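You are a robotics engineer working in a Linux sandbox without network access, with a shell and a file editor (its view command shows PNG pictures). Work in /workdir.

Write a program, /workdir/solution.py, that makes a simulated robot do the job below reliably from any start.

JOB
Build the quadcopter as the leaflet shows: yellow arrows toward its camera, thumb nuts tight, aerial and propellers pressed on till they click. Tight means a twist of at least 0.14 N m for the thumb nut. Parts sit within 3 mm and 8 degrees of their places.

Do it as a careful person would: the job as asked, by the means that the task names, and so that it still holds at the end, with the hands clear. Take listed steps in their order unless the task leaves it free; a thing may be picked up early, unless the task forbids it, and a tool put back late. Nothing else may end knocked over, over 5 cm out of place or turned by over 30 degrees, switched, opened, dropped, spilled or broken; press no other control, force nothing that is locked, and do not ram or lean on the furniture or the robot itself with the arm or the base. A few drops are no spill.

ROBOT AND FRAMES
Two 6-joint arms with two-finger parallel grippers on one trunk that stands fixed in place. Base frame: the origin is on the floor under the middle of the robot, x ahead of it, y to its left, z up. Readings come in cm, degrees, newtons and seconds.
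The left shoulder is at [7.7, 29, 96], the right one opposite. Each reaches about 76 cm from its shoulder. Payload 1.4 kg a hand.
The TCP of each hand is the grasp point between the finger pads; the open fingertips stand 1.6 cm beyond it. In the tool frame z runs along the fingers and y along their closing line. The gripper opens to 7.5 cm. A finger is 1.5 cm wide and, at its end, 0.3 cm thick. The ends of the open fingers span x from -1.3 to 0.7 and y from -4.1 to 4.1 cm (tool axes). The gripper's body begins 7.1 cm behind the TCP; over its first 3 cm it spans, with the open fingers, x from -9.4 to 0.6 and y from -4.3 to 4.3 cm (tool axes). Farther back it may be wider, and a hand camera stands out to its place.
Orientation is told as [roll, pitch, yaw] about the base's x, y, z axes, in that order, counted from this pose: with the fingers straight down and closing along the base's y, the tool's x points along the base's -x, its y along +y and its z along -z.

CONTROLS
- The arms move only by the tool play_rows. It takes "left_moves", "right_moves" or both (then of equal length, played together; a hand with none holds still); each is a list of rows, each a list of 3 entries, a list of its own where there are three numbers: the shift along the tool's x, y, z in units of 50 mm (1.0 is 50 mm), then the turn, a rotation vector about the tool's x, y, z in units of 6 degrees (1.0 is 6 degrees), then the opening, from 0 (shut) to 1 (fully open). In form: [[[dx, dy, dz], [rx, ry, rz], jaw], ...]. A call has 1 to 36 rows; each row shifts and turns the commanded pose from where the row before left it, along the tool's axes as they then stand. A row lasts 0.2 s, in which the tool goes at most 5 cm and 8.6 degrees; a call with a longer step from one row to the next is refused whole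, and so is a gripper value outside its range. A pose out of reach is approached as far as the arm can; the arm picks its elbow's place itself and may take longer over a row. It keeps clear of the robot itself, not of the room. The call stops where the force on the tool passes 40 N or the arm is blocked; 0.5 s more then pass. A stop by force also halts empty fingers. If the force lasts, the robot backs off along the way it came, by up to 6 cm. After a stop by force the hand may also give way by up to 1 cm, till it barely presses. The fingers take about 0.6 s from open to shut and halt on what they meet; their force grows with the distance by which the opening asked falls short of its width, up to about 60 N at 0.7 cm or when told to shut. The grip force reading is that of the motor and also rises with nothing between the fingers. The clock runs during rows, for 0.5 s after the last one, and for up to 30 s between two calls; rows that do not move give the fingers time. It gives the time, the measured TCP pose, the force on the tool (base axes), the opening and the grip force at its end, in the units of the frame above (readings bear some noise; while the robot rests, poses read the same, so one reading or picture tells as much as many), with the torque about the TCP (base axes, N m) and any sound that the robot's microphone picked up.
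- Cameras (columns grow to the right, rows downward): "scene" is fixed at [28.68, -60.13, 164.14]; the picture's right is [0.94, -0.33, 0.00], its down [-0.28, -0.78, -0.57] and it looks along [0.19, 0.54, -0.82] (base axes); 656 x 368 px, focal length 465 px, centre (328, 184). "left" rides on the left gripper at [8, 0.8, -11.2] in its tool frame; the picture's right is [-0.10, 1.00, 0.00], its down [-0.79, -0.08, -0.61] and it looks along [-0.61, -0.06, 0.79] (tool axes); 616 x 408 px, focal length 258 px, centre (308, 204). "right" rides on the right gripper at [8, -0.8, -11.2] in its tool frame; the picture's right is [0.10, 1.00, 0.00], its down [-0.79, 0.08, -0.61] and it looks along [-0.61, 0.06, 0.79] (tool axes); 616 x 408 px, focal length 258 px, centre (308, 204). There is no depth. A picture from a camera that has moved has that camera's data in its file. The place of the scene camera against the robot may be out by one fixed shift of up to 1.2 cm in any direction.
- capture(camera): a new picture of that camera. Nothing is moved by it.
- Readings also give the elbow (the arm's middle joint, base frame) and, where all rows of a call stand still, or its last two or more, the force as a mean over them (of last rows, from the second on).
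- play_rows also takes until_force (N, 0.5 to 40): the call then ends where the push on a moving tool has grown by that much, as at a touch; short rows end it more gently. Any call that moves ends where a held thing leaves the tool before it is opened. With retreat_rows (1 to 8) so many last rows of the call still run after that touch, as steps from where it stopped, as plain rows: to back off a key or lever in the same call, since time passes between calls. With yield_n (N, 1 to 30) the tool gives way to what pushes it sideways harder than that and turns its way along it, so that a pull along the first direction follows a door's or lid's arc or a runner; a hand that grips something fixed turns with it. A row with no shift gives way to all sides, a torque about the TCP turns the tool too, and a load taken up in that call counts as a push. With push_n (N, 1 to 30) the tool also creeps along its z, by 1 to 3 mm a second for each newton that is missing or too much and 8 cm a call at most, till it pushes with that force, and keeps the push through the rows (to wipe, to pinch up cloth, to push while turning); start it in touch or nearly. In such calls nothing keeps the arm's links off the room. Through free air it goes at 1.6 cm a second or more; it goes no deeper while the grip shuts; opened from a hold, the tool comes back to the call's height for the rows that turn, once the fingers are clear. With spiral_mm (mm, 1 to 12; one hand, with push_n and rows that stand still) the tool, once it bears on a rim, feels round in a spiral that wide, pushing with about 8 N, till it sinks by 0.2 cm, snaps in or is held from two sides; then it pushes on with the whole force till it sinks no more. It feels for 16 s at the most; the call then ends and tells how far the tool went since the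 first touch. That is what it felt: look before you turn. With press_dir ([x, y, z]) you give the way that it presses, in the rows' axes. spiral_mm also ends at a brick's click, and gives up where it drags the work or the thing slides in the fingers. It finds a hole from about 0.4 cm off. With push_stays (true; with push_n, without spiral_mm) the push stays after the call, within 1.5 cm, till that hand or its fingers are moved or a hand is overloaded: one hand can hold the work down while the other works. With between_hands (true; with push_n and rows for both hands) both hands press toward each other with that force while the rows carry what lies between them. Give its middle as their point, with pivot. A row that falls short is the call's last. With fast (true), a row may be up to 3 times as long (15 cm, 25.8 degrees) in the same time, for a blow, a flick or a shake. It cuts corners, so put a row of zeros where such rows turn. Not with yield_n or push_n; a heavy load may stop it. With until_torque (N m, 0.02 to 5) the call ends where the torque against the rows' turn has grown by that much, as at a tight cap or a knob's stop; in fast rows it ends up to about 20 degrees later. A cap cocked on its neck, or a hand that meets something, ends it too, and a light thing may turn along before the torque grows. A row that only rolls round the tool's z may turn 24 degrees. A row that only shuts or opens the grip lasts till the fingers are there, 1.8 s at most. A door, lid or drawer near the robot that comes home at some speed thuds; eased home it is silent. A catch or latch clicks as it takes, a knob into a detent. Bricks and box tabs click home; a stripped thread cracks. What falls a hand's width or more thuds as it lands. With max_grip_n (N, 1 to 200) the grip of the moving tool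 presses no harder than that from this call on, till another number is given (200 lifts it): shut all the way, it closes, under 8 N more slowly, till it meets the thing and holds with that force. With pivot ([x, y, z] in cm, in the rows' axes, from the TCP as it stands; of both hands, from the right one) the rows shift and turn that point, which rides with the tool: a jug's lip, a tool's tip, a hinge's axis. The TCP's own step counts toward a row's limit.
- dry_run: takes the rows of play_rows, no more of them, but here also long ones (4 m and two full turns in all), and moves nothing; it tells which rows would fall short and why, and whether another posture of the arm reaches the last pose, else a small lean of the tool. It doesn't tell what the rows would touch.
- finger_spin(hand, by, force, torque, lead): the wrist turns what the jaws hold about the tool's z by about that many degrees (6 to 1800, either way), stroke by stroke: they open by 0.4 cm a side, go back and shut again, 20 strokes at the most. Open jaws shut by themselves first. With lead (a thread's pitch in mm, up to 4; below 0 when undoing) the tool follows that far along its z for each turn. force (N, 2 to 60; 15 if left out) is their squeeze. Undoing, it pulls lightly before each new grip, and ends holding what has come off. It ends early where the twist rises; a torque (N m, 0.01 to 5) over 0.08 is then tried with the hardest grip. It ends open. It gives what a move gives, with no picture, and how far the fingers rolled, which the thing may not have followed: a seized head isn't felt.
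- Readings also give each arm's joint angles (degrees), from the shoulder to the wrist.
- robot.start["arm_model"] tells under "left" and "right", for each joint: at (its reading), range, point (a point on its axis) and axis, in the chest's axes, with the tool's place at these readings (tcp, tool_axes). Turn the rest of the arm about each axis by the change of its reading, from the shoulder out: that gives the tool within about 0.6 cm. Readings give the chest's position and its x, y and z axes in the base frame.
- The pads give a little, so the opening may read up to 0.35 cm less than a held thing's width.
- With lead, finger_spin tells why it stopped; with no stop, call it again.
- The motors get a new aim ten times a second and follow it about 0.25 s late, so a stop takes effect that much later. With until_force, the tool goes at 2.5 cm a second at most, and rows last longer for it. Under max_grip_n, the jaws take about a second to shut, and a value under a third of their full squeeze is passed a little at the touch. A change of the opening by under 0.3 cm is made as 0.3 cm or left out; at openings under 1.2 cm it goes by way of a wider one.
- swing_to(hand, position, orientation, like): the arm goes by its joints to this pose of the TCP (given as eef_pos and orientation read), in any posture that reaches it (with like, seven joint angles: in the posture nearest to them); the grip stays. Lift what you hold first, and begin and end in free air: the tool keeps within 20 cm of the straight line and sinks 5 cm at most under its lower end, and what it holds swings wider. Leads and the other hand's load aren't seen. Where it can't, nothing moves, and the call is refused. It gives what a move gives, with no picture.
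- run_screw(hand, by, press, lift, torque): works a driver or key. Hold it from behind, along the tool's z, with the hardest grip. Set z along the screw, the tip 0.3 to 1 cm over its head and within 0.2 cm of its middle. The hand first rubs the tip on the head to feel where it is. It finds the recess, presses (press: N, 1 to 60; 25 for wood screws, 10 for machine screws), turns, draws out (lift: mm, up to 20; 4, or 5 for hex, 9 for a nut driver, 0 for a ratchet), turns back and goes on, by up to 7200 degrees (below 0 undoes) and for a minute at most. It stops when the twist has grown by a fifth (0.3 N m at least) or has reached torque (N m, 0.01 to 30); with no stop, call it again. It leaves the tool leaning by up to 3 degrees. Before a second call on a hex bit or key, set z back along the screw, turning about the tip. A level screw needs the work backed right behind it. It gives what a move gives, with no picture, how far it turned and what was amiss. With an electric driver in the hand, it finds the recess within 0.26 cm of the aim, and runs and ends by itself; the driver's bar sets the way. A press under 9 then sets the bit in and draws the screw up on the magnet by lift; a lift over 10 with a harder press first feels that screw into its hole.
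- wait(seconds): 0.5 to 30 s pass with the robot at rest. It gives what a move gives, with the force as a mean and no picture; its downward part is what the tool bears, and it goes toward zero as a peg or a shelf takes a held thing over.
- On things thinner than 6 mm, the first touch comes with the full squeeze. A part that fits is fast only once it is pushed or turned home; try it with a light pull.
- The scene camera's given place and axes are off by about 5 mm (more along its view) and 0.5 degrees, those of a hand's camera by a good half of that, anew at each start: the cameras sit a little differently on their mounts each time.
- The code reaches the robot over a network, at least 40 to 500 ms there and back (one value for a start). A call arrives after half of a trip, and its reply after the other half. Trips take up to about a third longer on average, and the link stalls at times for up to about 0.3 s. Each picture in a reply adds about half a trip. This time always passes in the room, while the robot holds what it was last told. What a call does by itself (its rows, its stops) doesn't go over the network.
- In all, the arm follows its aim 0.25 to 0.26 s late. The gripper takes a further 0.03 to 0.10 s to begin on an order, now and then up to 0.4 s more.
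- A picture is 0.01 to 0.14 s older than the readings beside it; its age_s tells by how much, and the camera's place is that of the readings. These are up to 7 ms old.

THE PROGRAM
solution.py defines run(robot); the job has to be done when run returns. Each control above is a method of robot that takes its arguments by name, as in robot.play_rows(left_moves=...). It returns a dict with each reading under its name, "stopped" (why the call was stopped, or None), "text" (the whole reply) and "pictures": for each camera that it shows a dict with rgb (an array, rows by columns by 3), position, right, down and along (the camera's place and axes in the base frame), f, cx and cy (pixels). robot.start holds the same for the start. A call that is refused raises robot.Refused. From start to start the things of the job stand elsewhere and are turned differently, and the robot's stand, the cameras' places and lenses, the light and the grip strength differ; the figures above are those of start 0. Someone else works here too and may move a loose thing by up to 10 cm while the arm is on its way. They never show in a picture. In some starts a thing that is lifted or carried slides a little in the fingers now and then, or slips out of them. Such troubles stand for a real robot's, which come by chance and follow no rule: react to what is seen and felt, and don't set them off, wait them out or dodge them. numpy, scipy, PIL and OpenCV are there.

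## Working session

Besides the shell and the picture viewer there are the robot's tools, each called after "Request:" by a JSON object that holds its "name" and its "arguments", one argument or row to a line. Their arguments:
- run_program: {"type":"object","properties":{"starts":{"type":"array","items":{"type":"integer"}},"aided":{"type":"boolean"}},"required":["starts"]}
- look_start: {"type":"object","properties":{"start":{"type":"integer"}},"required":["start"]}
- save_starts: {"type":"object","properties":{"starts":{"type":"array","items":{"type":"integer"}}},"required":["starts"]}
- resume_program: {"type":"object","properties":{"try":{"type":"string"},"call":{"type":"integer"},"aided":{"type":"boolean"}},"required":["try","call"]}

Start 0 reads:
clock: 0.0
left_eef_pos: [31.04, 12.37, 100.34]
left_orientation: [-0.6, -0.3, -0.1]
left_ft_force: [0.5, 0.4, -0.1]
left_moment: [0.01, -0.03, 0.01]
left_width: 7.49
left_gripper_force: 0.0
left_joint angles: [30.8, 15.5, 0.0, 81.6, 82.3, 89.6, 30.7]
left_elbow: [13.79, 25.38, 121.38]
right_eef_pos: [26.04, -46.02, 100.21]
right_orientation: [-0.6, -0.3, 0.0]
right_ft_force: [0.3, 0.5, 1.3]
right_moment: [0.01, -0.02, -0.04]
right_width: 7.49
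right_gripper_force: 0.1
right_joint angles: [-33.1, 4.0, 0.0, 95.4, 80.1, 90.3, -33.1]
right_elbow: [9.2, -32.11, 122.3]
chest position: [0.01, 0.0, 95.99]
chest axes: [[1.0, 0.0004, 0.0], [-0.0004, 1.0, 0.0], [0.0, 0.0, 1.0]]
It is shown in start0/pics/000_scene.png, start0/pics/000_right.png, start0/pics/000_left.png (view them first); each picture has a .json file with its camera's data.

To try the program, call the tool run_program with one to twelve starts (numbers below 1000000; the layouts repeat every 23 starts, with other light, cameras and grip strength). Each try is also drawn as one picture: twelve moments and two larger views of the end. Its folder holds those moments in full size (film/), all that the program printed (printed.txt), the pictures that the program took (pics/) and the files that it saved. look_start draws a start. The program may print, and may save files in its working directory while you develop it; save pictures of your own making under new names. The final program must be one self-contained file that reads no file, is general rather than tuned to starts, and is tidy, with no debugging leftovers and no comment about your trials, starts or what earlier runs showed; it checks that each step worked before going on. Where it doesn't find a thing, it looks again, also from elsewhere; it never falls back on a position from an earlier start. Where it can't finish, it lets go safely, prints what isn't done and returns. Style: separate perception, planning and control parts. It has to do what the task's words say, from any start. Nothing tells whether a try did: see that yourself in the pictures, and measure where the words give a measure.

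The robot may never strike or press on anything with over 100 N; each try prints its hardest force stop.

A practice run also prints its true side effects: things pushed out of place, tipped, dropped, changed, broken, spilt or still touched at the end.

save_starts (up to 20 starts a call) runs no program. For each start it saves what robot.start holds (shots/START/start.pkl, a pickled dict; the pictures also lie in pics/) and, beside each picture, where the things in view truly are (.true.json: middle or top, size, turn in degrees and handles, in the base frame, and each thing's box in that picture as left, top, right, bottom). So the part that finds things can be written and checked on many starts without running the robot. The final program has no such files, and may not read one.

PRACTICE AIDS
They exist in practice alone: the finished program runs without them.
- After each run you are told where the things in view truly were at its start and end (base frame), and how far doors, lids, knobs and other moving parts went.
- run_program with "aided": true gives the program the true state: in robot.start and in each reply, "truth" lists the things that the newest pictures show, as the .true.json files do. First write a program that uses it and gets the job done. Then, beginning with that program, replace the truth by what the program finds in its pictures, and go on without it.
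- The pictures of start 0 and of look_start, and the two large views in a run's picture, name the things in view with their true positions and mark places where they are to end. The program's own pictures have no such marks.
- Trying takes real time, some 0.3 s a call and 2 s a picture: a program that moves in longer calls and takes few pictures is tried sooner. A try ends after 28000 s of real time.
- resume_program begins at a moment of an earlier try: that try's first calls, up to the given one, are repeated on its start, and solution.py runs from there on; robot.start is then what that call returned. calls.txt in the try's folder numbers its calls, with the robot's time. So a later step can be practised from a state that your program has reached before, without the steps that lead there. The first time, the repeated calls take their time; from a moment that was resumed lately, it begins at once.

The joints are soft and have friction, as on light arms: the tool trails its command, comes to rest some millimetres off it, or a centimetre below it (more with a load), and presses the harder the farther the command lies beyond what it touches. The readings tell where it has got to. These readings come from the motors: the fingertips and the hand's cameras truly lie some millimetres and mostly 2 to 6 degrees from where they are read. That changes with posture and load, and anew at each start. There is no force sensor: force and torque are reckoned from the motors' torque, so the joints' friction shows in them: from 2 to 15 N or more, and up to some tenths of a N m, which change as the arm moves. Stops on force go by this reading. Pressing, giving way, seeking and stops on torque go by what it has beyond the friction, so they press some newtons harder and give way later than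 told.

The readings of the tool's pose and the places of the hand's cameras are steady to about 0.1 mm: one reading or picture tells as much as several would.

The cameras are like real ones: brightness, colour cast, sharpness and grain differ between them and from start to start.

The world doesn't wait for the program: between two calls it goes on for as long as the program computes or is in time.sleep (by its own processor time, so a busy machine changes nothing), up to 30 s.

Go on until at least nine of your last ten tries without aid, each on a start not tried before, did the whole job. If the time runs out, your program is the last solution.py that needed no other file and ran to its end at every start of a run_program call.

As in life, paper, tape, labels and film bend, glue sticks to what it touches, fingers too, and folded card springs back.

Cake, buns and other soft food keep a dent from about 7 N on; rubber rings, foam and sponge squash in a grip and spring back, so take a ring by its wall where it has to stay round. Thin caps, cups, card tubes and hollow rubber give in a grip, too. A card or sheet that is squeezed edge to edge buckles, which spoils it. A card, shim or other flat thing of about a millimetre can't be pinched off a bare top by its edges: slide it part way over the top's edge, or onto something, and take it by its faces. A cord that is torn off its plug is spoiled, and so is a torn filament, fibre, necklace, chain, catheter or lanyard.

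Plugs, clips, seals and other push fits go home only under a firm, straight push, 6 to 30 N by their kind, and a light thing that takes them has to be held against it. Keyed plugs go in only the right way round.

```bash
cd /workdir; ls -laR . | head -50; for f in start0/pics/*.json; do echo $f; cat $f; echo; done; nproc; python3 --version
```

```text
.:
total 16
drwxr-xr-x  4 agent agent 4096 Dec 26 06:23 .
drwxr-xr-x 22 root  root  4096 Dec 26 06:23 ..
drwxr-xr-x  2 agent agent 4096 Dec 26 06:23 pics
drwxr-xr-x  3 agent agent 4096 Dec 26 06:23 start0

./pics:
total 8
drwxr-xr-x 2 agent agent 4096 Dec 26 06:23 .
drwxr-xr-x 4 agent agent 4096 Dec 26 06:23 ..

./start0:
total 12
drwxr-xr-x 3 agent agent 4096 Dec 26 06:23 .
drwxr-xr-x 4 agent agent 4096 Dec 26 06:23 ..
drwxr-xr-x 2 agent agent 4096 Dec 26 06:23 pics

./start0/pics:
total 1132
drwxr-xr-x 2 agent agent   4096 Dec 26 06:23 .
drwxr-xr-x 3 agent agent   4096 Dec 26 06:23 ..
-rw-r--r-- 1 agent agent    194 Jan  1  1970 000_left.json
-rw-r--r-- 1 agent agent 410566 Jan  1  1970 000_left.png
-rw-r--r-- 1 agent agent    197 Jan  1  1970 000_right.json
-rw-r--r-- 1 agent agent 350471 Jan  1  1970 000_right.png
-rw-r--r-- 1 agent agent    195 Jan  1  1970 000_scene.json
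-rw-r--r-- 1 agent agent 371257 Jan  1  1970 000_scene.png
start0/pics/000_left.json
{"position": [23.01, 13.32, 111.45], "right": [0.0974, 0.9952, -0.01], "down": [0.7838, -0.0704, 0.617], "along": [0.6134, -0.068, -0.7869], "f": 257.5, "cx": 308.0, "cy": 204.0, "age_s": 0.024}
start0/pics/000_right.json
{"position": [18.01, -46.67, 111.28], "right": [-0.0981, 0.9951, -0.0109], "down": [0.7842, 0.084, 0.6148], "along": [0.6127, 0.0517, -0.7886], "f": 257.5, "cx": 308.0, "cy": 204.0, "age_s": 0.041}
start0/pics/000_scene.json
{"position": [28.68, -60.13, 164.14], "right": [0.9424, -0.3344, 0.0], "down": [-0.2752, -0.7755, -0.5682], "along": [0.19, 0.5354, -0.8229], "f": 465.2, "cx": 328.0, "cy": 184.0, "age_s": 0.034}
2
Python 3.13.15
```

View /workdir/start0/pics/000_scene.png

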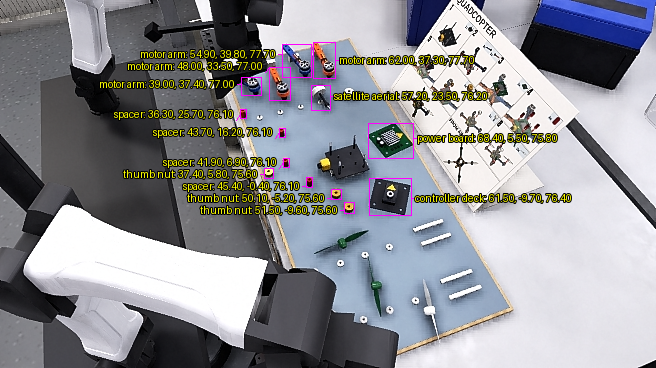

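View /workdir/start0/pics/000_right.png

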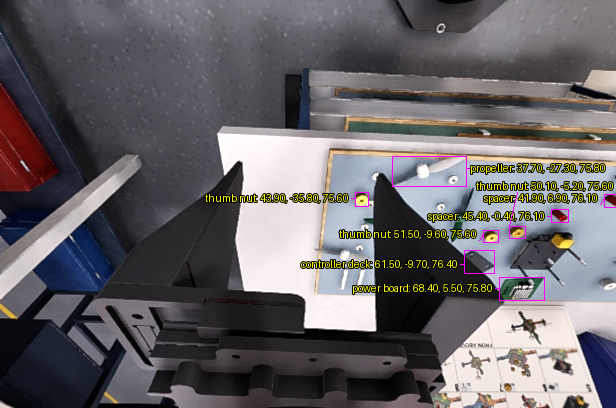

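View /workdir/start0/pics/000_left.png

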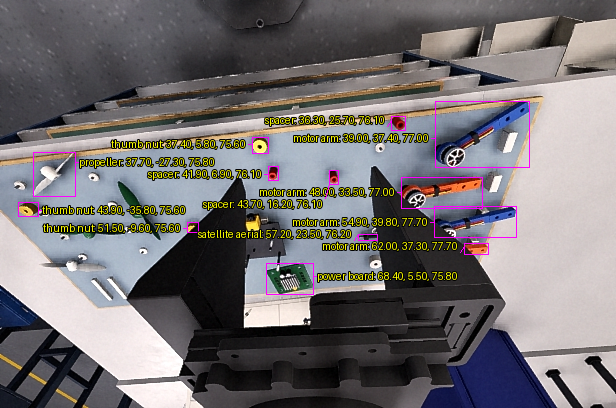

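Request:
{"name": "save_starts", "arguments": {
  "starts": [0,1,2,3,4,5,6,7,8,9,10,11]
}}

```text
shots/0: start.pkl, pics/000_scene.true.json, pics/000_right.true.json, pics/000_left.true.json
shots/1: start.pkl, pics/000_scene.true.json, pics/000_right.true.json, pics/000_left.true.json
shots/2: start.pkl, pics/000_scene.true.json, pics/000_right.true.json, pics/000_left.true.json
shots/3: start.pkl, pics/000_scene.true.json, pics/000_right.true.json, pics/000_left.true.json
shots/4: start.pkl, pics/000_scene.true.json, pics/000_right.true.json, pics/000_left.true.json
shots/5: start.pkl, pics/000_scene.true.json, pics/000_right.true.json, pics/000_left.true.json
shots/6: start.pkl, pics/000_scene.true.json, pics/000_right.true.json, pics/000_left.true.json
shots/7: start.pkl, pics/000_scene.true.json, pics/000_right.true.json, pics/000_left.true.json
shots/8: start.pkl, pics/000_scene.true.json, pics/000_right.true.json, pics/000_left.true.json
shots/9: start.pkl, pics/000_scene.true.json, pics/000_right.true.json, pics/000_left.true.json
shots/10: start.pkl, pics/000_scene.true.json, pics/000_right.true.json, pics/000_left.true.json
shots/11: start.pkl, pics/000_scene.true.json, pics/000_right.true.json, pics/000_left.true.json
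```

```bash
cd /workdir; ls -R shots/0; cat shots/0/pics/000_scene.true.json; echo; python3 -c "
import pickle
d=pickle.load(open('shots/0/start.pkl','rb'))
for k,v in d.items():
    if k=='pictures':
        for c,p in v.items(): print(c,{a:(b.shape if a=='rgb' else b) for a,b in p.items()})
    else: print(k,':',v)
"; pip list 2>/dev/null; free -g
```

```text
shots/0:
pics
start.pkl

shots/0/pics:
000_left.json
000_left.png
000_left.true.json
000_right.json
000_right.png
000_right.true.json
000_scene.json
000_scene.png
000_scene.true.json
{"time_s": 0.0, "things": [{"name": "motor arm", "centre": [48.0, 33.5, 77.0], "size": [13.3, 3.2, 5.4], "yaw": -91.0, "tilt": 9, "foot_top_z": [73.3, 80.7], "box": [269, 67, 290, 100]}, {"name": "motor arm", "centre": [62.0, 37.3, 77.7], "size": [13.3, 3.2, 5.4], "yaw": -90.0, "tilt": 0, "foot_top_z": [75.0, 80.4], "box": [313, 42, 335, 78]}, {"name": "motor arm", "centre": [39.0, 37.4, 77.0], "size": [13.3, 3.2, 5.4], "yaw": -64.0, "tilt": 9, "foot_top_z": [73.3, 80.7], "box": [241, 77, 261, 95]}, {"name": "motor arm", "centre": [54.9, 39.8, 77.7], "size": [13.3, 3.2, 5.4], "yaw": -78.0, "tilt": 0, "foot_top_z": [75.0, 80.4], "box": [282, 44, 311, 77]}, {"name": "power board", "centre": [68.4, 5.5, 75.8], "size": [8.2, 8.2, 1.7], "yaw": 100.0, "tilt": 0, "foot_top_z": [75.0, 76.7], "box": [368, 123, 413, 158]}, {"name": "spacer", "centre": [36.3, 25.7, 76.1], "size": [1.3, 1.3, 2.2], "yaw": 101.0, "tilt": 0, "foot_top_z": [75.0, 77.2], "box": [240, 109, 246, 118]}, {"name": "spacer", "centre": [41.9, 6.9, 76.1], "size": [1.3, 1.3, 2.2], "yaw": 84.0, "tilt": 0, "foot_top_z": [75.0, 77.2], "box": [283, 158, 289, 167]}, {"name": "spacer", "centre": [43.7, 16.2, 76.1], "size": [1.3, 1.3, 2.2], "yaw": 64.0, "tilt": 0, "foot_top_z": [75.0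, 77.2], "box": [279, 128, 285, 137]}, {"name": "spacer", "centre": [45.4, -0.4, 76.1], "size": [1.3, 1.3, 2.2], "yaw": -176.0, "tilt": 0, "foot_top_z": [75.0, 77.2], "box": [306, 177, 312, 187]}, {"name": "controller deck", "centre": [61.5, -9.7, 76.4], "size": [8.2, 8.2, 2.9], "yaw": 146.0, "tilt": 0, "foot_top_z": [75.0, 77.9], "box": [369, 178, 411, 215]}, {"name": "thumb nut", "centre": [37.4, 5.8, 75.6], "size": [2.1, 2.1, 1.2], "yaw": 120.0, "tilt": 0, "foot_top_z": [75.0, 76.2], "box": [264, 168, 273, 178]}, {"name": "thumb nut", "centre": [50.1, -5.2, 75.6], "size": [2.1, 2.1, 1.2], "yaw": 96.0, "tilt": 0, "foot_top_z": [75.0, 76.2], "box": [331, 189, 341, 199]}, {"name": "thumb nut", "centre": [51.5, -9.6, 75.6], "size": [2.1, 2.1, 1.2], "yaw": -127.0, "tilt": 0, "foot_top_z": [75.0, 76.2], "box": [344, 202, 354, 213]}, {"name": "thumb nut", "centre": [43.9, -35.8, 75.6], "size": [2.1, 2.1, 1.2], "yaw": 36.0, "tilt": 0, "foot_top_z": [75.0, 76.2]}, {"name": "satellite aerial", "centre": [57.2, 23.5, 76.2], "size": [3.8, 3.8, 6.8], "yaw": 139.0, "tilt": 74, "foot_top_z": [73.2, 79.3], "box": [311, 85, 330, 110]}, {"name": "propeller", "centre": [37.7, -27.3, 75.8], "size": [12.7, 1.7, 2.1], "yaw": -61.0, "tilt": 93, "foot_top_z": [74.9, 76.8]}]}
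stopped : None
text : clock: 0.0
left_eef_pos: [31.04, 12.37, 100.34]
left_orientation: [-0.6, -0.3, -0.1]
left_ft_force: [0.5, 0.4, -0.1]
left_moment: [0.01, -0.03, 0.01]
left_width: 7.49
left_gripper_force: 0.0
left_joint angles: [30.8, 15.5, 0.0, 81.6, 82.3, 89.6, 30.7]
left_elbow: [13.79, 25.38, 121.38]
right_eef_pos: [26.04, -46.02, 100.21]
right_orientation: [-0.6, -0.3, 0.0]
right_ft_force: [0.3, 0.5, 1.3]
right_moment: [0.01, -0.02, -0.04]
right_width: 7.49
right_gripper_force: 0.1
right_joint angles: [-33.1, 4.0, 0.0, 95.4, 80.1, 90.3, -33.1]
right_elbow: [9.2, -32.11, 122.3]
chest position: [0.01, 0.0, 95.99]
chest axes: [[1.0, 0.0004, 0.0], [-0.0004, 1.0, 0.0], [0.0, 0.0, 1.0]]
clock : 0.0
left_eef_pos : [31.04, 12.37, 100.34]
left_orientation : [-0.6, -0.3, -0.1]
left_ft_force : [0.5, 0.4, -0.1]
left_moment : [0.01, -0.03, 0.01]
left_width : 7.49
left_gripper_force : 0.0
left_joint angles : [30.8, 15.5, 0.0, 81.6, 82.3, 89.6, 30.7]
left_elbow : [13.79, 25.38, 121.38]
right_eef_pos : [26.04, -46.02, 100.21]
right_orientation : [-0.6, -0.3, 0.0]
right_ft_force : [0.3, 0.5, 1.3]
right_moment : [0.01, -0.02, -0.04]
right_width : 7.49
right_gripper_force : 0.1
right_joint angles : [-33.1, 4.0, 0.0, 95.4, 80.1, 90.3, -33.1]
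right_elbow : [9.2, -32.11, 122.3]
chest position : [0.01, 0.0, 95.99]
chest axes : [[1.0, 0.0004, 0.0], [-0.0004, 1.0, 0.0], [0.0, 0.0, 1.0]]
scene {'position': array([ 28.68, -60.13, 164.14]), 'right': array([ 0.9424, -0.3344,  0.    ]), 'down': array([-0.2752, -0.7755, -0.5682]), 'along': array([ 0.19  ,  0.5354, -0.8229]), 'f': 465.2, 'cx': 328.0, 'cy': 184.0, 'age_s': 0.034, 'rgb': (368, 656, 3)}
right {'position': array([ 18.01, -46.67, 111.28]), 'right': array([-0.0981,  0.9951, -0.0109]), 'down': array([0.7842, 0.084 , 0.6148]), 'along': array([ 0.6127,  0.0517, -0.7886]), 'f': 257.5, 'cx': 308.0, 'cy': 204.0, 'age_s': 0.041, 'rgb': (408, 616, 3)}
left {'position': array([ 23.01,  13.32, 111.45]), 'right': array([ 0.0974,  0.9952, -0.01  ]), 'down': array([ 0.7838, -0.0704,  0.617 ]), 'along': array([ 0.6134, -0.068 , -0.7869]), 'f': 257.5, 'cx': 308.0, 'cy': 204.0, 'age_s': 0.024, 'rgb': (408, 616, 3)}
arm_model : {'left': {'at': [30.77, 15.47, 0.0, 81.59, 82.34, 89.64, 30.69], 'range': [[-148.0, 173.0], [-88.0, 118.0], [0.0, 0.0], [2.0, 175.0], [-88.0, 88.0], [2.0, 178.0], [-118.0, 118.0]], 'point': [[6.0, 30.0, -4.09], [7.72, 28.97, 0.0], [7.72, 28.97, 0.0], [13.77, 25.37, 25.44], [35.29, 12.56, 28.39], [38.75, 10.5, 21.03], [35.38, 12.48, 17.46]], 'axis': [[0.0, 0.0, -1.0], [0.5116, 0.8592, 0.0], [0.0, 0.0, 0.0], [0.5116, 0.8592, 0.0], [0.5116, 0.8592, 0.0], [0.8592, -0.5116, 0.0104], [-0.0057, 0.0107, 0.9999]], 'slides': [False, False, False, False, False, False, False], 'tcp': [31.06, 12.35, 4.33], 'tool_axes': [[-1.0, 0.0014, -0.0058], [0.0014, 0.9999, -0.0107], [0.0057, -0.0107, -0.9999]]}, 'right': {'at': [-33.11, 3.99, 0.0, 95.37, 80.1, 90.33, -33.06], 'range': [[-148.0, 173.0], [-88.0, 118.0], [0.0, 0.0], [2.0, 175.0], [-88.0, 88.0], [2.0, 178.0], [-118.0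, 118.0]], 'point': [[6.0, -30.0, -4.09], [7.68, -31.09, 0.0], [7.68, -31.09, 0.0], [9.21, -32.09, 26.34], [30.28, -45.83, 28.27], [33.65, -48.03, 20.91], [30.36, -45.9, 17.35]], 'axis': [[0.0, 0.0, 1.0], [0.5462, 0.8377, 0.0], [0.0, 0.0, 0.0], [0.5462, 0.8377, 0.0], [0.5462, 0.8377, 0.0], [-0.8376, 0.5462, -0.0096], [0.0049, -0.0101, -0.9999]], 'slides': [False, False, False, False, False, False, False], 'tcp': [26.02, -46.03, 4.22], 'tool_axes': [[-1.0, 0.0009, -0.0049], [0.0009, 1.0, -0.0101], [0.0049, -0.0101, -0.9999]]}}
               total        used        free      shared  buff/cache   available
Mem:               3           0           3           0           0           3
Swap:              0           0           0
```

```bash
cd /workdir; python3 -c "
import cv2, scipy, numpy, PIL; print(cv2.__version__, scipy.__version__, numpy.__version__, PIL.__version__)
import numpy as np
ims=[cv2.imread(f'shots/{i}/pics/000_scene.png') for i in range(12)]
print([i.shape for i in ims])
cv2.imwrite('/tmp/m.png',np.vstack([np.hstack(ims[i:i+3]) for i in range(0,12,3)]))
im=ims[0]
cv2.imwrite('/tmp/a.png',cv2.resize(im[0:368,200:600],None,fx=3.5,fy=3.5,interpolation=cv2.INTER_CUBIC))
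"; which gcc g++ cc; python3 -c "import matplotlib"; python3 -c "import torch"; python3 -c "import sklearn"; python3 -c "import mujoco"
```

```text
4.12.0 1.16.1 2.3.5 12.3.0
[(368, 656, 3), (368, 656, 3), (368, 656, 3), (368, 656, 3), (368, 656, 3), (368, 656, 3), (368, 656, 3), (368, 656, 3), (368, 656, 3), (368, 656, 3), (368, 656, 3), (368, 656, 3)]which: no gcc in (/usr/local/sbin:/usr/local/bin:/usr/sbin:/usr/bin:/sbin:/bin)
which: no g++ in (/usr/local/sbin:/usr/local/bin:/usr/sbin:/usr/bin:/sbin:/bin)
which: no cc in (/usr/local/sbin:/usr/local/bin:/usr/sbin:/usr/bin:/sbin:/bin)
Traceback (most recent call last):
  File "<string>", line 1, in <module>
    import matplotlib
ModuleNotFoundError: No module named 'matplotlib'
Traceback (most recent call last):
  File "<string>", line 1, in <module>
    import torch
ModuleNotFoundError: No module named 'torch'
Traceback (most recent call last):
  File "<string>", line 1, in <module>
    import sklearn
ModuleNotFoundError: No module named 'sklearn'
```

View /tmp/m.png

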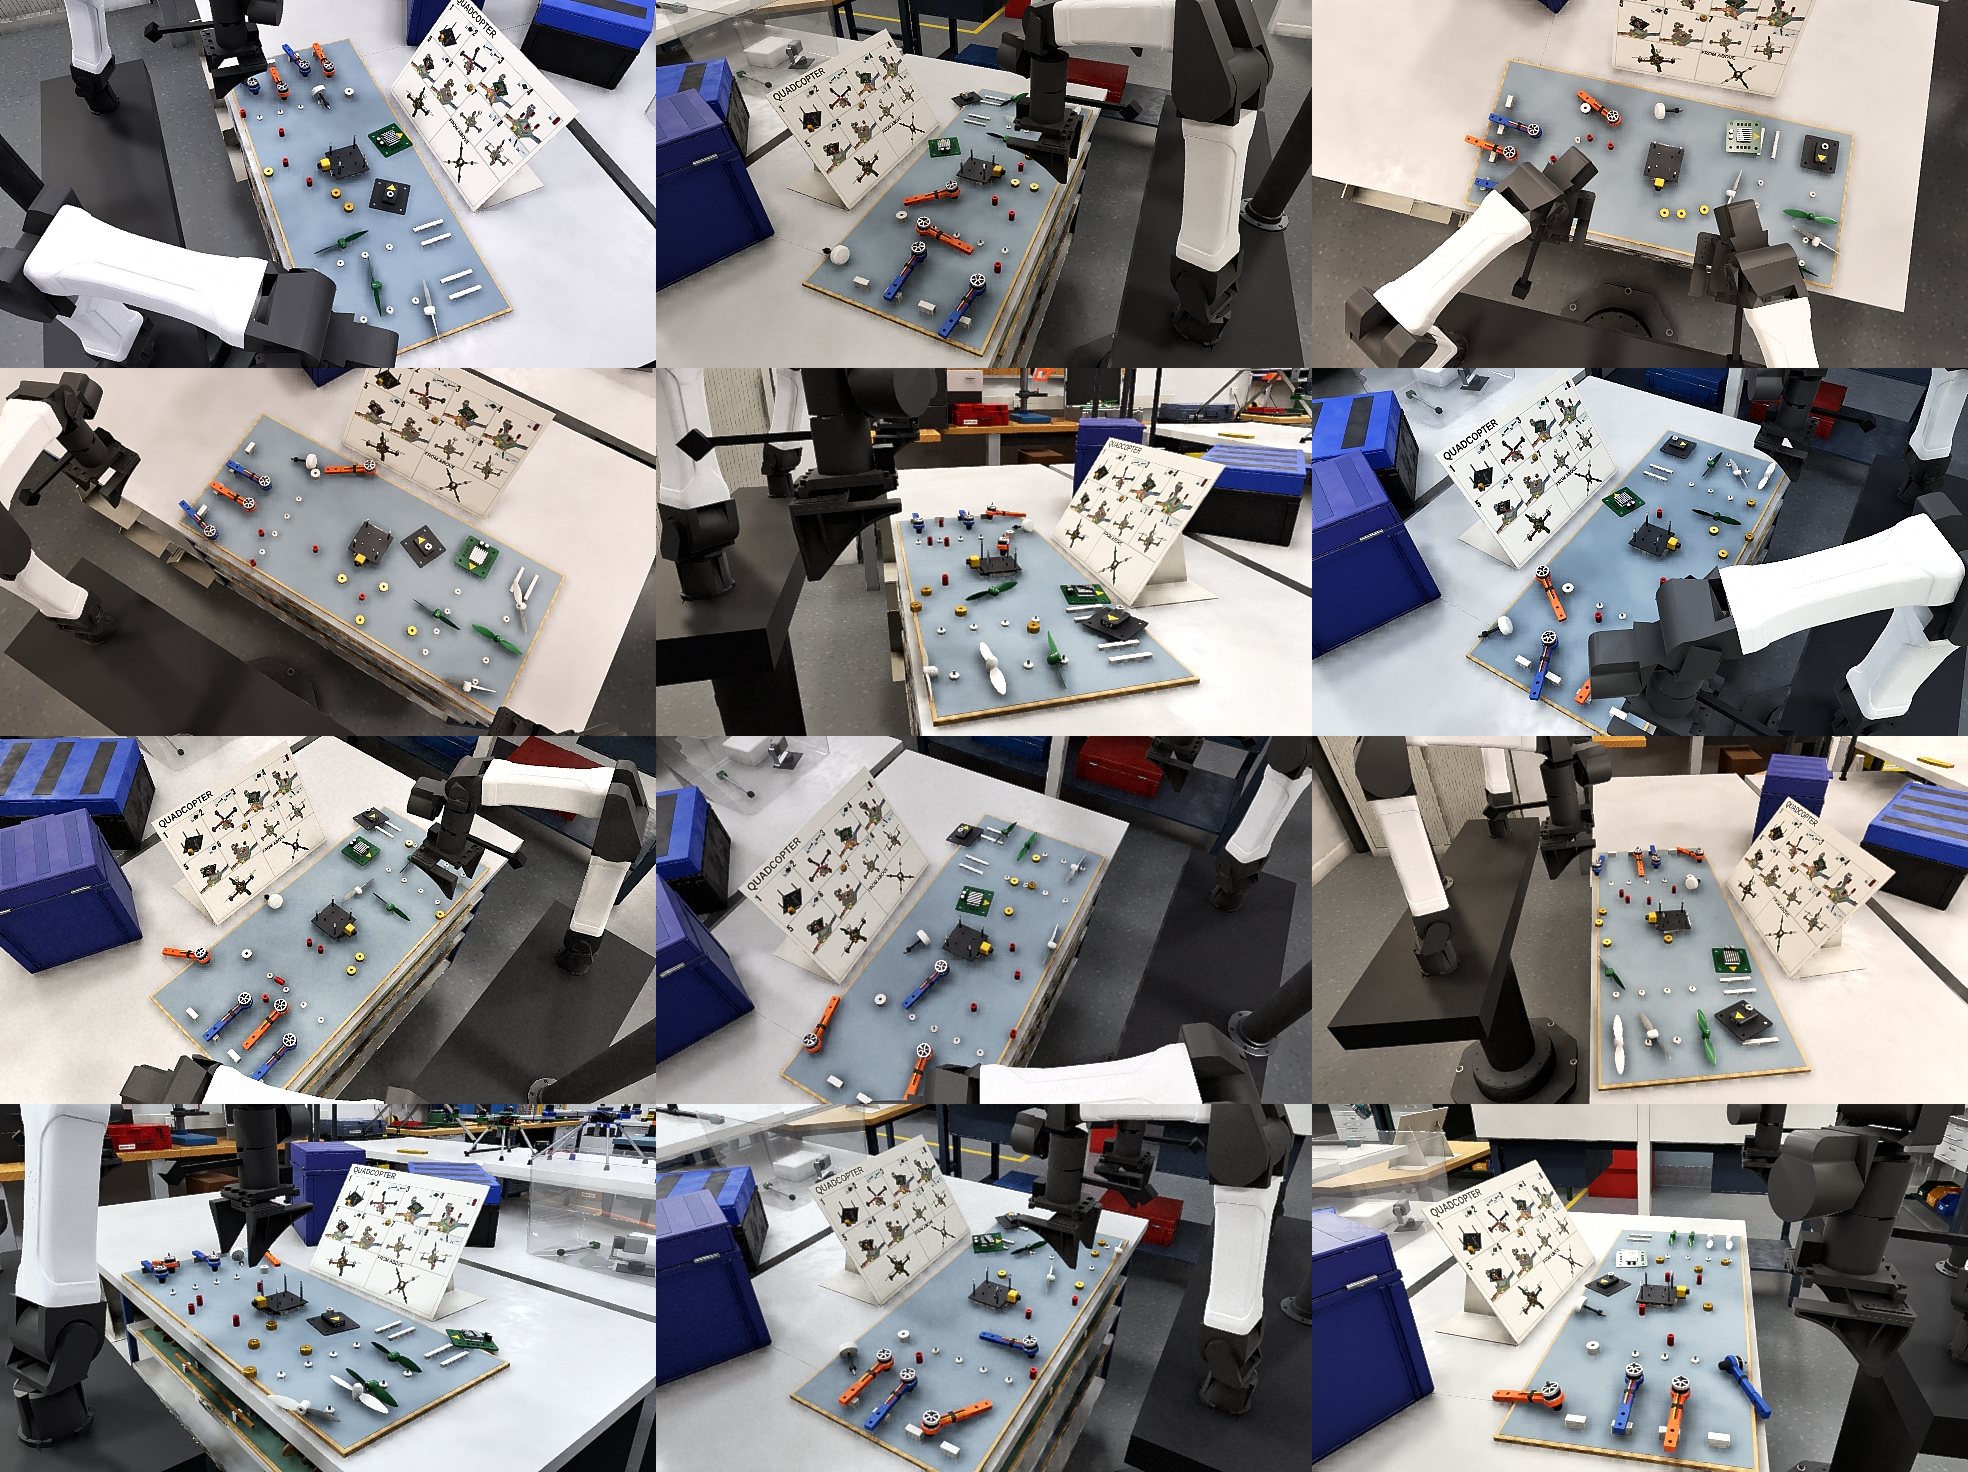

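View /tmp/a.png

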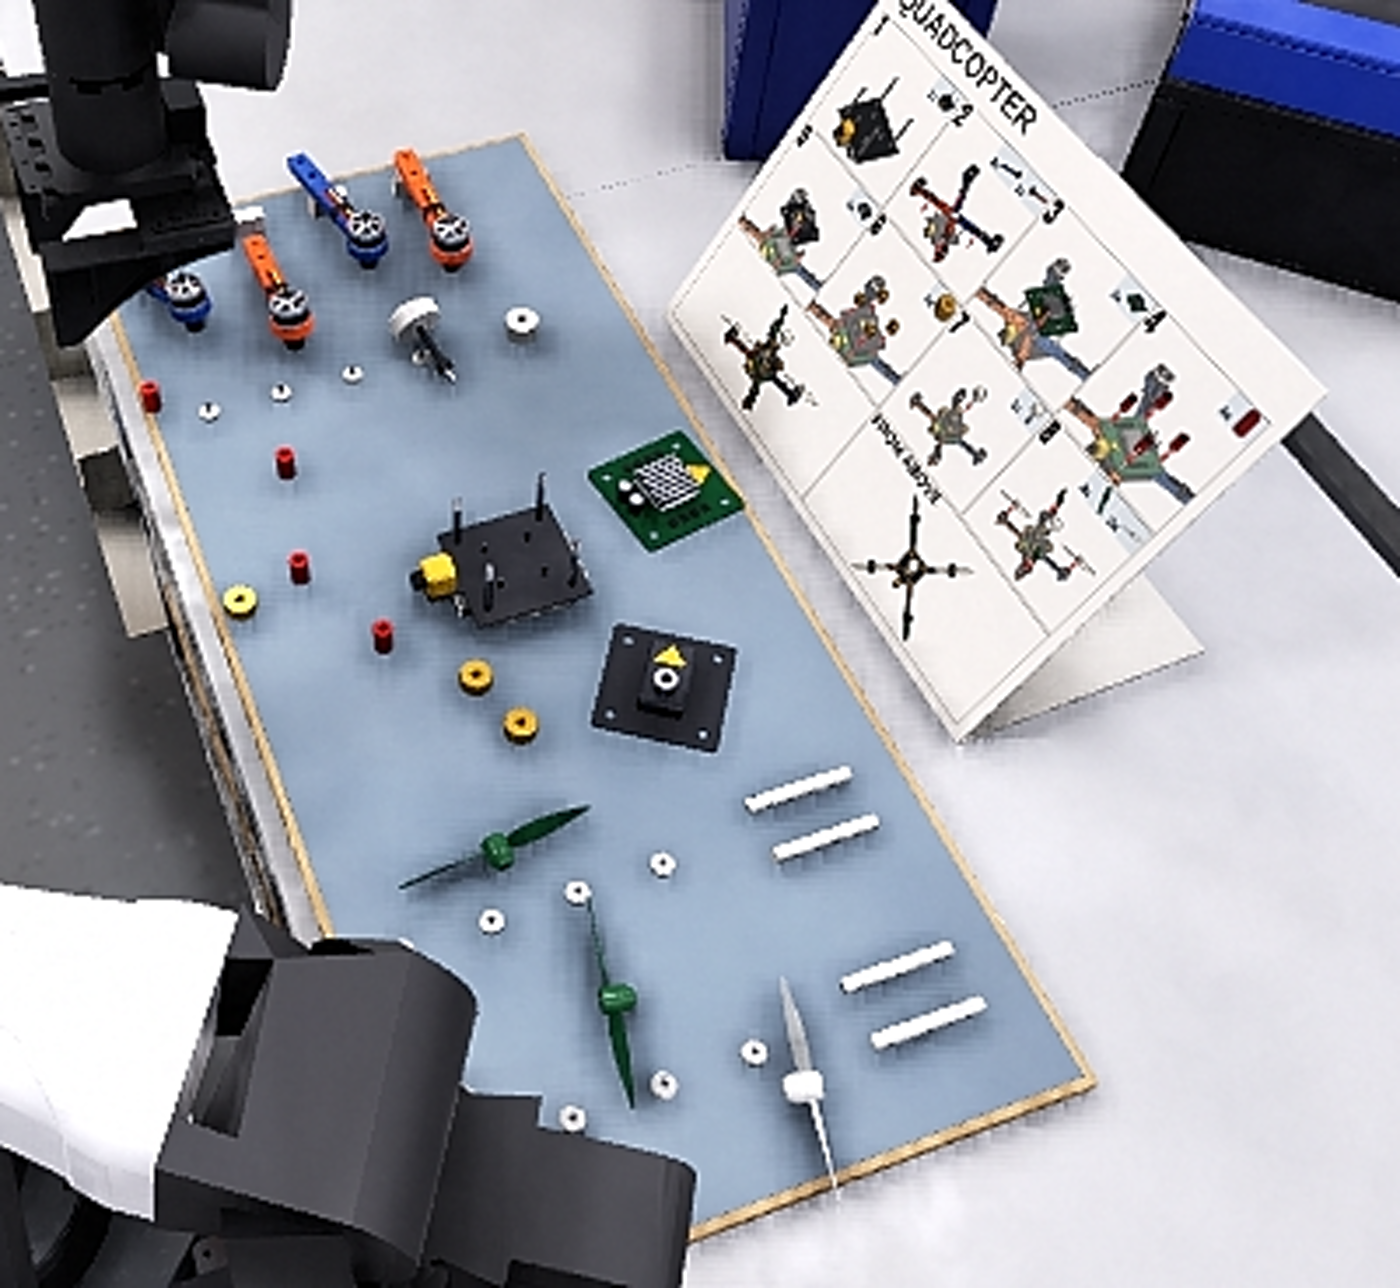

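```bash
cd /workdir; python3 -c "
import json
for s in range(12):
    seen={}
    for c in ['scene','left','right']:
        for t in json.load(open(f'shots/{s}/pics/000_{c}.true.json'))['things']:
            seen[(t['name'],tuple(t['centre']))]=t
    print('--',s,len(seen))
    if s<4:
      for k,t in sorted(seen.items()): print('  ',t['name'],t['centre'],t['size'],t['yaw'],t['tilt'],[k for k in t if k not in ('name','centre','size','yaw','tilt','foot_top_z','box')])
"

```

```text
-- 0 16
   controller deck [61.5, -9.7, 76.4] [8.2, 8.2, 2.9] 146.0 0 []
   motor arm [39.0, 37.4, 77.0] [13.3, 3.2, 5.4] -64.0 9 []
   motor arm [48.0, 33.5, 77.0] [13.3, 3.2, 5.4] -91.0 9 []
   motor arm [54.9, 39.8, 77.7] [13.3, 3.2, 5.4] -78.0 0 []
   motor arm [62.0, 37.3, 77.7] [13.3, 3.2, 5.4] -90.0 0 []
   power board [68.4, 5.5, 75.8] [8.2, 8.2, 1.7] 100.0 0 []
   propeller [37.7, -27.3, 75.8] [12.7, 1.7, 2.1] -61.0 93 []
   satellite aerial [57.2, 23.5, 76.2] [3.8, 3.8, 6.8] 139.0 74 []
   spacer [36.3, 25.7, 76.1] [1.3, 1.3, 2.2] 101.0 0 []
   spacer [41.9, 6.9, 76.1] [1.3, 1.3, 2.2] 84.0 0 []
   spacer [43.7, 16.2, 76.1] [1.3, 1.3, 2.2] 64.0 0 []
   spacer [45.4, -0.4, 76.1] [1.3, 1.3, 2.2] -176.0 0 []
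   thumb nut [37.4, 5.8, 75.6] [2.1, 2.1, 1.2] 120.0 0 []
   thumb nut [43.9, -35.8, 75.6] [2.1, 2.1, 1.2] 36.0 0 []
   thumb nut [50.1, -5.2, 75.6] [2.1, 2.1, 1.2] 96.0 0 []
   thumb nut [51.5, -9.6, 75.6] [2.1, 2.1, 1.2] -127.0 0 []
-- 1 16
   controller deck [74.7, -37.7, 76.4] [8.2, 8.2, 2.9] 48.0 10 []
   motor arm [41.7, 35.0, 77.7] [13.3, 3.2, 5.4] -97.0 0 []
   motor arm [52.6, 21.0, 77.0] [13.3, 3.2, 5.4] -3.0 9 []
   motor arm [55.0, 32.3, 77.7] [13.3, 3.2, 5.4] -90.0 0 []
   motor arm [61.4, 10.3, 77.0] [13.3, 3.2, 5.4] -147.0 9 []
   power board [68.8, -10.4, 75.8] [8.2, 8.2, 1.7] 34.0 0 []
   propeller [39.5, -39.0, 76.6] [12.7, 1.7, 2.1] -90.0 0 []
   satellite aerial [71.7, 33.2, 76.2] [3.8, 3.8, 6.8] 9.0 73 []
   spacer [39.6, 23.7, 76.1] [1.3, 1.3, 2.2] 89.0 0 []
   spacer [42.1, 8.9, 76.1] [1.3, 1.3, 2.2] -160.0 0 []
   spacer [46.1, -8.8, 76.1] [1.3, 1.3, 2.2] 40.0 0 []
   spacer [47.4, 5.7, 76.1] [1.3, 1.3, 2.2] -92.0 0 []
   thumb nut [40.6, -2.8, 75.6] [2.1, 2.1, 1.2] -81.0 0 []
   thumb nut [43.2, -21.1, 75.6] [2.1, 2.1, 1.2] 19.0 0 []
   thumb nut [45.4, -2.6, 75.6] [2.1, 2.1, 1.2] 160.0 0 []
   thumb nut [45.8, -14.7, 75.6] [2.1, 2.1, 1.2] -83.0 0 []
-- 2 16
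   controller deck [66.0, -39.0, 77.2] [8.2, 8.2, 2.9] -90.0 0 []
   motor arm [41.0, 32.3, 77.7] [13.3, 3.2, 5.4] -90.0 0 []
   motor arm [49.8, 37.6, 77.7] [13.3, 3.2, 5.4] -96.0 0 []
   motor arm [56.3, 33.6, 77.7] [13.3, 3.2, 5.4] -96.0 0 []
   motor arm [65.3, 15.4, 77.0] [13.3, 3.2, 5.4] -117.0 9 []
   power board [66.4, -20.3, 76.3] [8.2, 8.2, 1.7] 9.0 5 []
   propeller [45.0, -41.2, 75.8] [12.7, 1.7, 2.1] -109.0 93 []
   satellite aerial [68.5, -1.5, 76.2] [3.8, 3.8, 6.8] -12.0 74 []
   spacer [44.4, 21.8, 76.1] [1.3, 1.3, 2.2] -81.0 0 []
   spacer [50.5, 22.8, 76.1] [1.3, 1.3, 2.2] 156.0 0 []
   spacer [56.6, 10.3, 76.1] [1.3, 1.3, 2.2] -9.0 0 []
   spacer [57.5, 15.7, 76.1] [1.3, 1.3, 2.2] 38.0 0 []
   thumb nut [35.8, -27.4, 75.6] [2.1, 2.1, 1.2] 77.0 0 []
   thumb nut [43.8, -5.7, 75.6] [2.1, 2.1, 1.2] -48.0 0 []
   thumb nut [44.5, -9.6, 75.6] [2.1, 2.1, 1.2] 167.0 0 []
   thumb nut [46.6, -14.6, 75.6] [2.1, 2.1, 1.2] -165.0 0 []
-- 3 16
   controller deck [61.9, -19.2, 76.4] [8.2, 8.2, 2.9] 156.0 0 []
   motor arm [38.3, 30.9, 77.7] [13.3, 3.2, 5.4] -104.0 0 []
   motor arm [48.0, 27.3, 77.7] [13.3, 3.2, 5.4] -90.0 0 []
   motor arm [55.0, 27.3, 77.7] [13.3, 3.2, 5.4] -90.0 0 []
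   motor arm [70.1, 6.5, 77.0] [13.3, 3.2, 5.4] -60.0 9 []
   power board [66.0, -31.5, 76.6] [8.2, 8.2, 1.7] -90.0 0 []
   propeller [37.6, -42.9, 75.8] [12.7, 1.7, 2.1] -72.0 93 []
   satellite aerial [66.0, 18.3, 76.2] [3.8, 3.8, 6.8] 160.0 74 []
   spacer [36.4, 13.6, 76.1] [1.3, 1.3, 2.2] -150.0 0 []
   spacer [42.9, -12.9, 76.1] [1.3, 1.3, 2.2] 142.0 0 []
   spacer [43.8, 16.2, 76.1] [1.3, 1.3, 2.2] -76.0 0 []
   spacer [47.2, 2.7, 76.1] [1.3, 1.3, 2.2] 82.0 0 []
   thumb nut [38.0, -15.2, 75.6] [2.1, 2.1, 1.2] -30.0 0 []
   thumb nut [42.1, -26.6, 75.6] [2.1, 2.1, 1.2] -54.0 0 []
   thumb nut [44.3, -6.6, 75.6] [2.1, 2.1, 1.2] -101.0 0 []
   thumb nut [47.7, -16.0, 75.6] [2.1, 2.1, 1.2] 44.0 0 []
-- 4 16
-- 5 16
-- 6 16
-- 7 16
-- 8 16
-- 9 16
-- 10 16
-- 11 16
```

Request:
{"name": "save_starts", "arguments": {
  "starts": [12,13,14,15,16,17,18,19,20,21,22]
}}

```text
shots/12: start.pkl, pics/000_scene.true.json, pics/000_right.true.json, pics/000_left.true.json
shots/13: start.pkl, pics/000_scene.true.json, pics/000_right.true.json, pics/000_left.true.json
shots/14: start.pkl, pics/000_scene.true.json, pics/000_right.true.json, pics/000_left.true.json
shots/15: start.pkl, pics/000_scene.true.json, pics/000_right.true.json, pics/000_left.true.json
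shots/16: start.pkl, pics/000_scene.true.json, pics/000_right.true.json, pics/000_left.true.json
shots/17: start.pkl, pics/000_scene.true.json, pics/000_right.true.json, pics/000_left.true.json
shots/18: start.pkl, pics/000_scene.true.json, pics/000_right.true.json, pics/000_left.true.json
shots/19: start.pkl, pics/000_scene.true.json, pics/000_right.true.json, pics/000_left.true.json
shots/20: start.pkl, pics/000_scene.true.json, pics/000_right.true.json, pics/000_left.true.json
shots/21: start.pkl, pics/000_scene.true.json, pics/000_right.true.json, pics/000_left.true.json
shots/22: start.pkl, pics/000_scene.true.json, pics/000_right.true.json, pics/000_left.true.json
```

```bash
cd /workdir; python3 -c "
import json,collections
T=collections.defaultdict(list)
for s in range(23):
    seen={}
    for c in ['scene','left','right']:
        for t in json.load(open(f'shots/{s}/pics/000_{c}.true.json'))['things']:
            seen[(t['name'],tuple(t['centre']))]=t
    for k,t in seen.items(): T[t['name']].append((s,*t['centre'],t['yaw'],t['tilt']))
import numpy as np
for n,v in T.items():
    a=np.array(v)
    print(n,len(a),'x',a[:,1].min(),a[:,1].max(),'y',a[:,2].min(),a[:,2].max(),'z',a[:,3].min(),a[:,3].max())
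    print('    tilts',sorted(collections.Counter(zip(a[:,5].astype(int).tolist(),a[:,3].tolist())).items()))
    if n in('power board','controller deck','satellite aerial'): print('   ',[(int(r[0]),r[1].item(),r[2].item(),int(r[4]),int(r[5])) for r in a])
import cv2
ims=[cv2.imread(f'shots/{i}/pics/000_scene.png') for i in list(range(12,23))+[0]]
cv2.imwrite('/tmp/m.png',np.vstack([np.hstack(ims[i:i+3]) for i in range(0,12,3)]))
import pickle
for s in range(23):
    d=pickle.load(open(f'shots/{s}/start.pkl','rb'))
    p=d['pictures']
    print(s,d['left_eef_pos'],d['right_eef_pos'],d['chest position'],p['scene']['position'],p['scene']['f'],p['left']['f'],p['right']['f'],d['left_orientation'])
"

```

```text
motor arm 92 x 36.5 75.5 y 5.5 49.2 z 76.1 77.7
    tilts [((0, 77.7), 46), ((2, 77.5), 1), ((9, 77.0), 36), ((10, 76.9), 1), ((10, 77.0), 2), ((12, 76.7), 1), ((13, 76.7), 1), ((14, 76.6), 3), ((97, 76.1), 1)]
power board 23 x 59.9 75.4 y -32.5 6.9 z 75.6 76.6
    tilts [((0, 75.8), 13), ((0, 76.6), 2), ((4, 76.3), 1), ((5, 76.3), 1), ((7, 76.4), 1), ((8, 75.6), 1), ((8, 76.5), 1), ((8, 76.6), 2), ((10, 76.6), 1)]
    [(0, 68.4, 5.5, 100, 0), (1, 68.8, -10.4, 34, 0), (2, 66.4, -20.3, 9, 5), (3, 66.0, -31.5, -90, 0), (4, 68.9, -23.6, 80, 0), (5, 68.6, -7.1, 69, 0), (6, 66.0, -31.5, -90, 0), (7, 59.9, -10.9, -78, 0), (8, 67.0, -23.2, -7, 0), (9, 75.4, -32.4, -129, 8), (10, 68.6, -9.2, -55, 8), (11, 65.2, -17.6, 11, 7), (12, 67.0, 3.9, -49, 0), (13, 67.7, -28.6, 27, 8), (14, 61.2, -21.6, -170, 8), (15, 66.3, -4.2, 87, 0), (16, 69.2, -4.2, 161, 0), (17, 63.5, -2.4, 146, 0), (18, 67.2, 6.9, 61, 0), (19, 64.8, -3.7, -137, 4), (20, 67.8, -2.6, 148, 0), (21, 67.1, -32.5, -178, 10), (22, 66.0, -9.2, 55, 0)]
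spacer 92 x 34.8 66.6 y -12.9 44.8 z 75.1 76.1
    tilts [((0, 75.1), 1), ((0, 76.1), 89), ((90, 75.6), 2)]
controller deck 23 x 58.9 75.5 y -44.1 -3.1 z 76.2 77.2
    tilts [((0, 76.4), 5), ((0, 77.2), 7), ((6, 76.9), 1), ((7, 77.0), 1), ((7, 77.1), 1), ((8, 76.2), 1), ((9, 76.3), 1), ((10, 76.4), 1), ((11, 76.6), 1), ((11, 76.7), 1), ((11, 77.1), 1), ((11, 77.2), 1), ((12, 76.3), 1)]
    [(0, 61.5, -9.7, 146, 0), (1, 74.7, -37.7, 48, 10), (2, 66.0, -39.0, -90, 0), (3, 61.9, -19.2, 156, 0), (4, 68.3, -36.7, -58, 0), (5, 66.0, -34.0, -90, 0), (6, 72.8, -44.1, -104, 11), (7, 74.3, -30.8, -5, 12), (8, 64.3, -40.6, -63, 7), (9, 58.9, -11.1, -10, 0), (10, 68.7, -24.5, 51, 0), (11, 68.2, -3.1, 149, 0), (12, 70.3, -10.7, -95, 6), (13, 69.9, -43.8, 95, 11), (14, 68.7, -34.4, 95, 0), (15, 68.0, -19.4, -172, 7), (16, 75.5, -19.1, -37, 8), (17, 75.4, -22.5, -48, 9), (18, 70.2, -32.9, 25, 11), (19, 67.5, -16.7, 25, 0), (20, 72.5, -25.0, -142, 11), (21, 71.9, -21.3, 78, 0), (22, 65.3, -28.6, 25, 0)]
thumb nut 92 x 35.6 63.1 y -46.3 21.7 z 75.6 76.2
    tilts [((0, 75.6), 88), ((0, 76.2), 1), ((21, 75.9), 2), ((36, 76.1), 1)]
satellite aerial 23 x 57.2 75.2 y -5.7 44.6 z 75.8 77.0
    tilts [((63, 75.8), 1), ((72, 76.2), 1), ((73, 76.2), 1), ((74, 76.2), 19), ((92, 77.0), 1)]
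    [(0, 57.2, 23.5, 139, 74), (1, 71.7, 33.2, 9, 73), (2, 68.5, -1.5, -12, 74), (3, 66.0, 18.3, 160, 74), (4, 69.0, 18.0, 177, 74), (5, 71.5, 39.3, 103, 74), (6, 72.6, -2.3, 7, 63), (7, 65.7, 7.9, 121, 74), (8, 65.5, 10.5, 105, 74), (9, 63.1, 33.8, -50, 74), (10, 68.8, 44.6, -161, 74), (11, 68.5, 10.4, -132, 74), (12, 71.9, 18.2, 18, 72), (13, 68.7, -2.4, 65, 74), (14, 63.9, 15.4, 87, 74), (15, 66.6, 25.1, 26, 74), (16, 59.4, 26.1, -106, 74), (17, 68.5, 12.8, -19, 74), (18, 61.4, 16.8, -91, 92), (19, 60.2, 25.9, 16, 74), (20, 67.7, 24.6, 168, 74), (21, 75.2, -5.7, 146, 74), (22, 66.9, 8.4, -8, 74)]
propeller 23 x 35.9 58.1 y -44.0 -2.3 z 75.8 76.6
    tilts [((0, 76.6), 8), ((90, 75.8), 1), ((93, 75.8), 14)]
0 [31.04, 12.37, 100.34] [26.04, -46.02, 100.21] [0.01, 0.0, 95.99] [ 28.68 -60.13 164.14] 465.2 257.5 257.5 [-0.6, -0.3, -0.1]
1 [30.55, 13.25, 97.38] [25.77, -46.6, 97.2] [-0.01, 0.0, 96.01] [ 20.39  74.83 142.94] 429.3 257.5 257.5 [-0.5, 0.1, 0.0]
2 [30.72, 13.01, 97.39] [28.44, -17.44, 102.81] [-0.0, -0.01, 96.0] [ 29.4   -2.79 183.89] 456.3 257.5 257.5 [-0.4, -0.1, 0.0]
3 [28.34, 42.9, 97.11] [23.33, -49.19, 97.31] [-0.01, 0.02, 96.02] [ 17.82 -18.74 183.68] 466.9 257.5 257.5 [0.7, 0.1, 0.0]
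4 [31.71, 10.85, 97.34] [24.33, -48.36, 97.19] [-0.01, 0.01, 96.0] [ 31.41 -96.15 114.63] 452.3 257.5 257.5 [0.2, -0.2, 0.1]
5 [26.22, 46.44, 97.21] [30.19, -14.06, 97.31] [0.0, -0.01, 96.0] [ 21.88  69.47 158.19] 469.6 257.5 257.5 [0.6, 0.0, 0.3]
6 [28.17, 43.25, 97.1] [32.74, -22.16, 97.38] [0.0, -0.02, 95.99] [ 13.09  41.94 173.47] 457.8 257.5 257.5 [0.7, -0.1, 0.1]
7 [27.46, 44.29, 97.26] [24.75, -48.09, 100.54] [0.0, -0.01, 96.01] [ 24.07  52.54 167.51] 457.6 257.5 257.5 [0.4, -0.3, 0.0]
8 [27.62, 44.26, 102.29] [28.45, -17.45, 99.86] [-0.0, 0.0, 96.01] [ 39.71 -86.99 138.15] 381.7 257.5 257.5 [0.8, -0.1, 0.1]
9 [28.33, 43.6, 97.18] [34.13, -19.68, 97.34] [0.01, 0.0, 96.0] [  0.67 -82.03 119.63] 505.5 257.5 257.5 [0.8, 0.0, 0.2]
10 [32.94, 21.72, 99.52] [31.39, -11.1, 97.37] [-0.01, -0.01, 96.0] [ 12.46  90.11 140.45] 470.5 257.5 257.5 [-0.2, 0.1, 0.0]
11 [26.88, 45.55, 97.24] [29.66, -15.39, 97.35] [-0.0, -0.0, 96.01] [ 43.42  88.36 125.04] 439.9 257.5 257.5 [0.8, 0.0, 0.2]
12 [25.04, 47.61, 97.33] [32.18, -9.28, 97.35] [-0.01, -0.01, 95.99] [ 31.52 -68.4  143.31] 407.9 257.5 257.5 [0.7, 0.0, 0.0]
13 [28.96, 41.66, 97.06] [32.92, -21.73, 100.38] [-0.0, -0.0, 96.01] [ 28.08 -33.46 185.23] 356.7 257.5 257.5 [0.5, 0.2, 0.0]
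14 [25.72, 46.97, 97.32] [26.6, -45.53, 100.64] [0.0, 0.01, 96.01] [ 28.25 -18.18 184.75] 479.6 257.5 257.5 [0.7, -0.1, 0.0]
15 [34.09, 27.06, 97.39] [29.18, -40.9, 99.73] [-0.0, -0.0, 95.99] [ 11.11  76.15 148.79] 420.5 257.5 257.5 [0.2, -0.1, 0.0]
16 [31.5, 23.87, 97.36] [28.77, -42.39, 97.04] [-0.02, 0.01, 96.0] [ 10.18 -42.36 166.93] 498.8 257.5 257.5 [0.3, 0.2, 0.1]
17 [31.6, 23.46, 101.12] [28.07, -43.17, 97.25] [0.0, -0.0, 96.01] [ 13.26  82.42 139.  ] 424.0 257.5 257.5 [-0.6, 0.1, 0.0]
18 [25.65, 46.49, 101.81] [26.63, -46.05, 97.28] [0.01, 0.01, 95.99] [ 25.17  51.97 171.3 ] 471.9 257.5 257.5 [0.8, 0.0, 0.0]
19 [25.52, 47.12, 97.28] [31.76, -10.0, 97.32] [0.0, -0.0, 96.0] [ 28.98  67.13 161.31] 363.2 257.5 257.5 [0.6, 0.0, 0.2]
20 [25.32, 47.25, 97.25] [31.01, -12.23, 97.36] [-0.01, 0.0, 95.99] [ 26.52 -72.22 144.2 ] 434.5 257.5 257.5 [0.7, 0.0, 0.2]
21 [29.12, 41.7, 99.57] [32.05, -23.03, 100.24] [-0.01, 0.0, 96.0] [ 26.61  53.8  164.17] 467.4 257.5 257.5 [0.7, 0.0, 0.1]
22 [30.82, 12.57, 101.04] [31.58, -10.74, 97.35] [-0.01, 0.01, 96.01] [ 22.79  67.07 151.17] 406.9 257.5 257.5 [-0.4, 0.1, -0.1]
```

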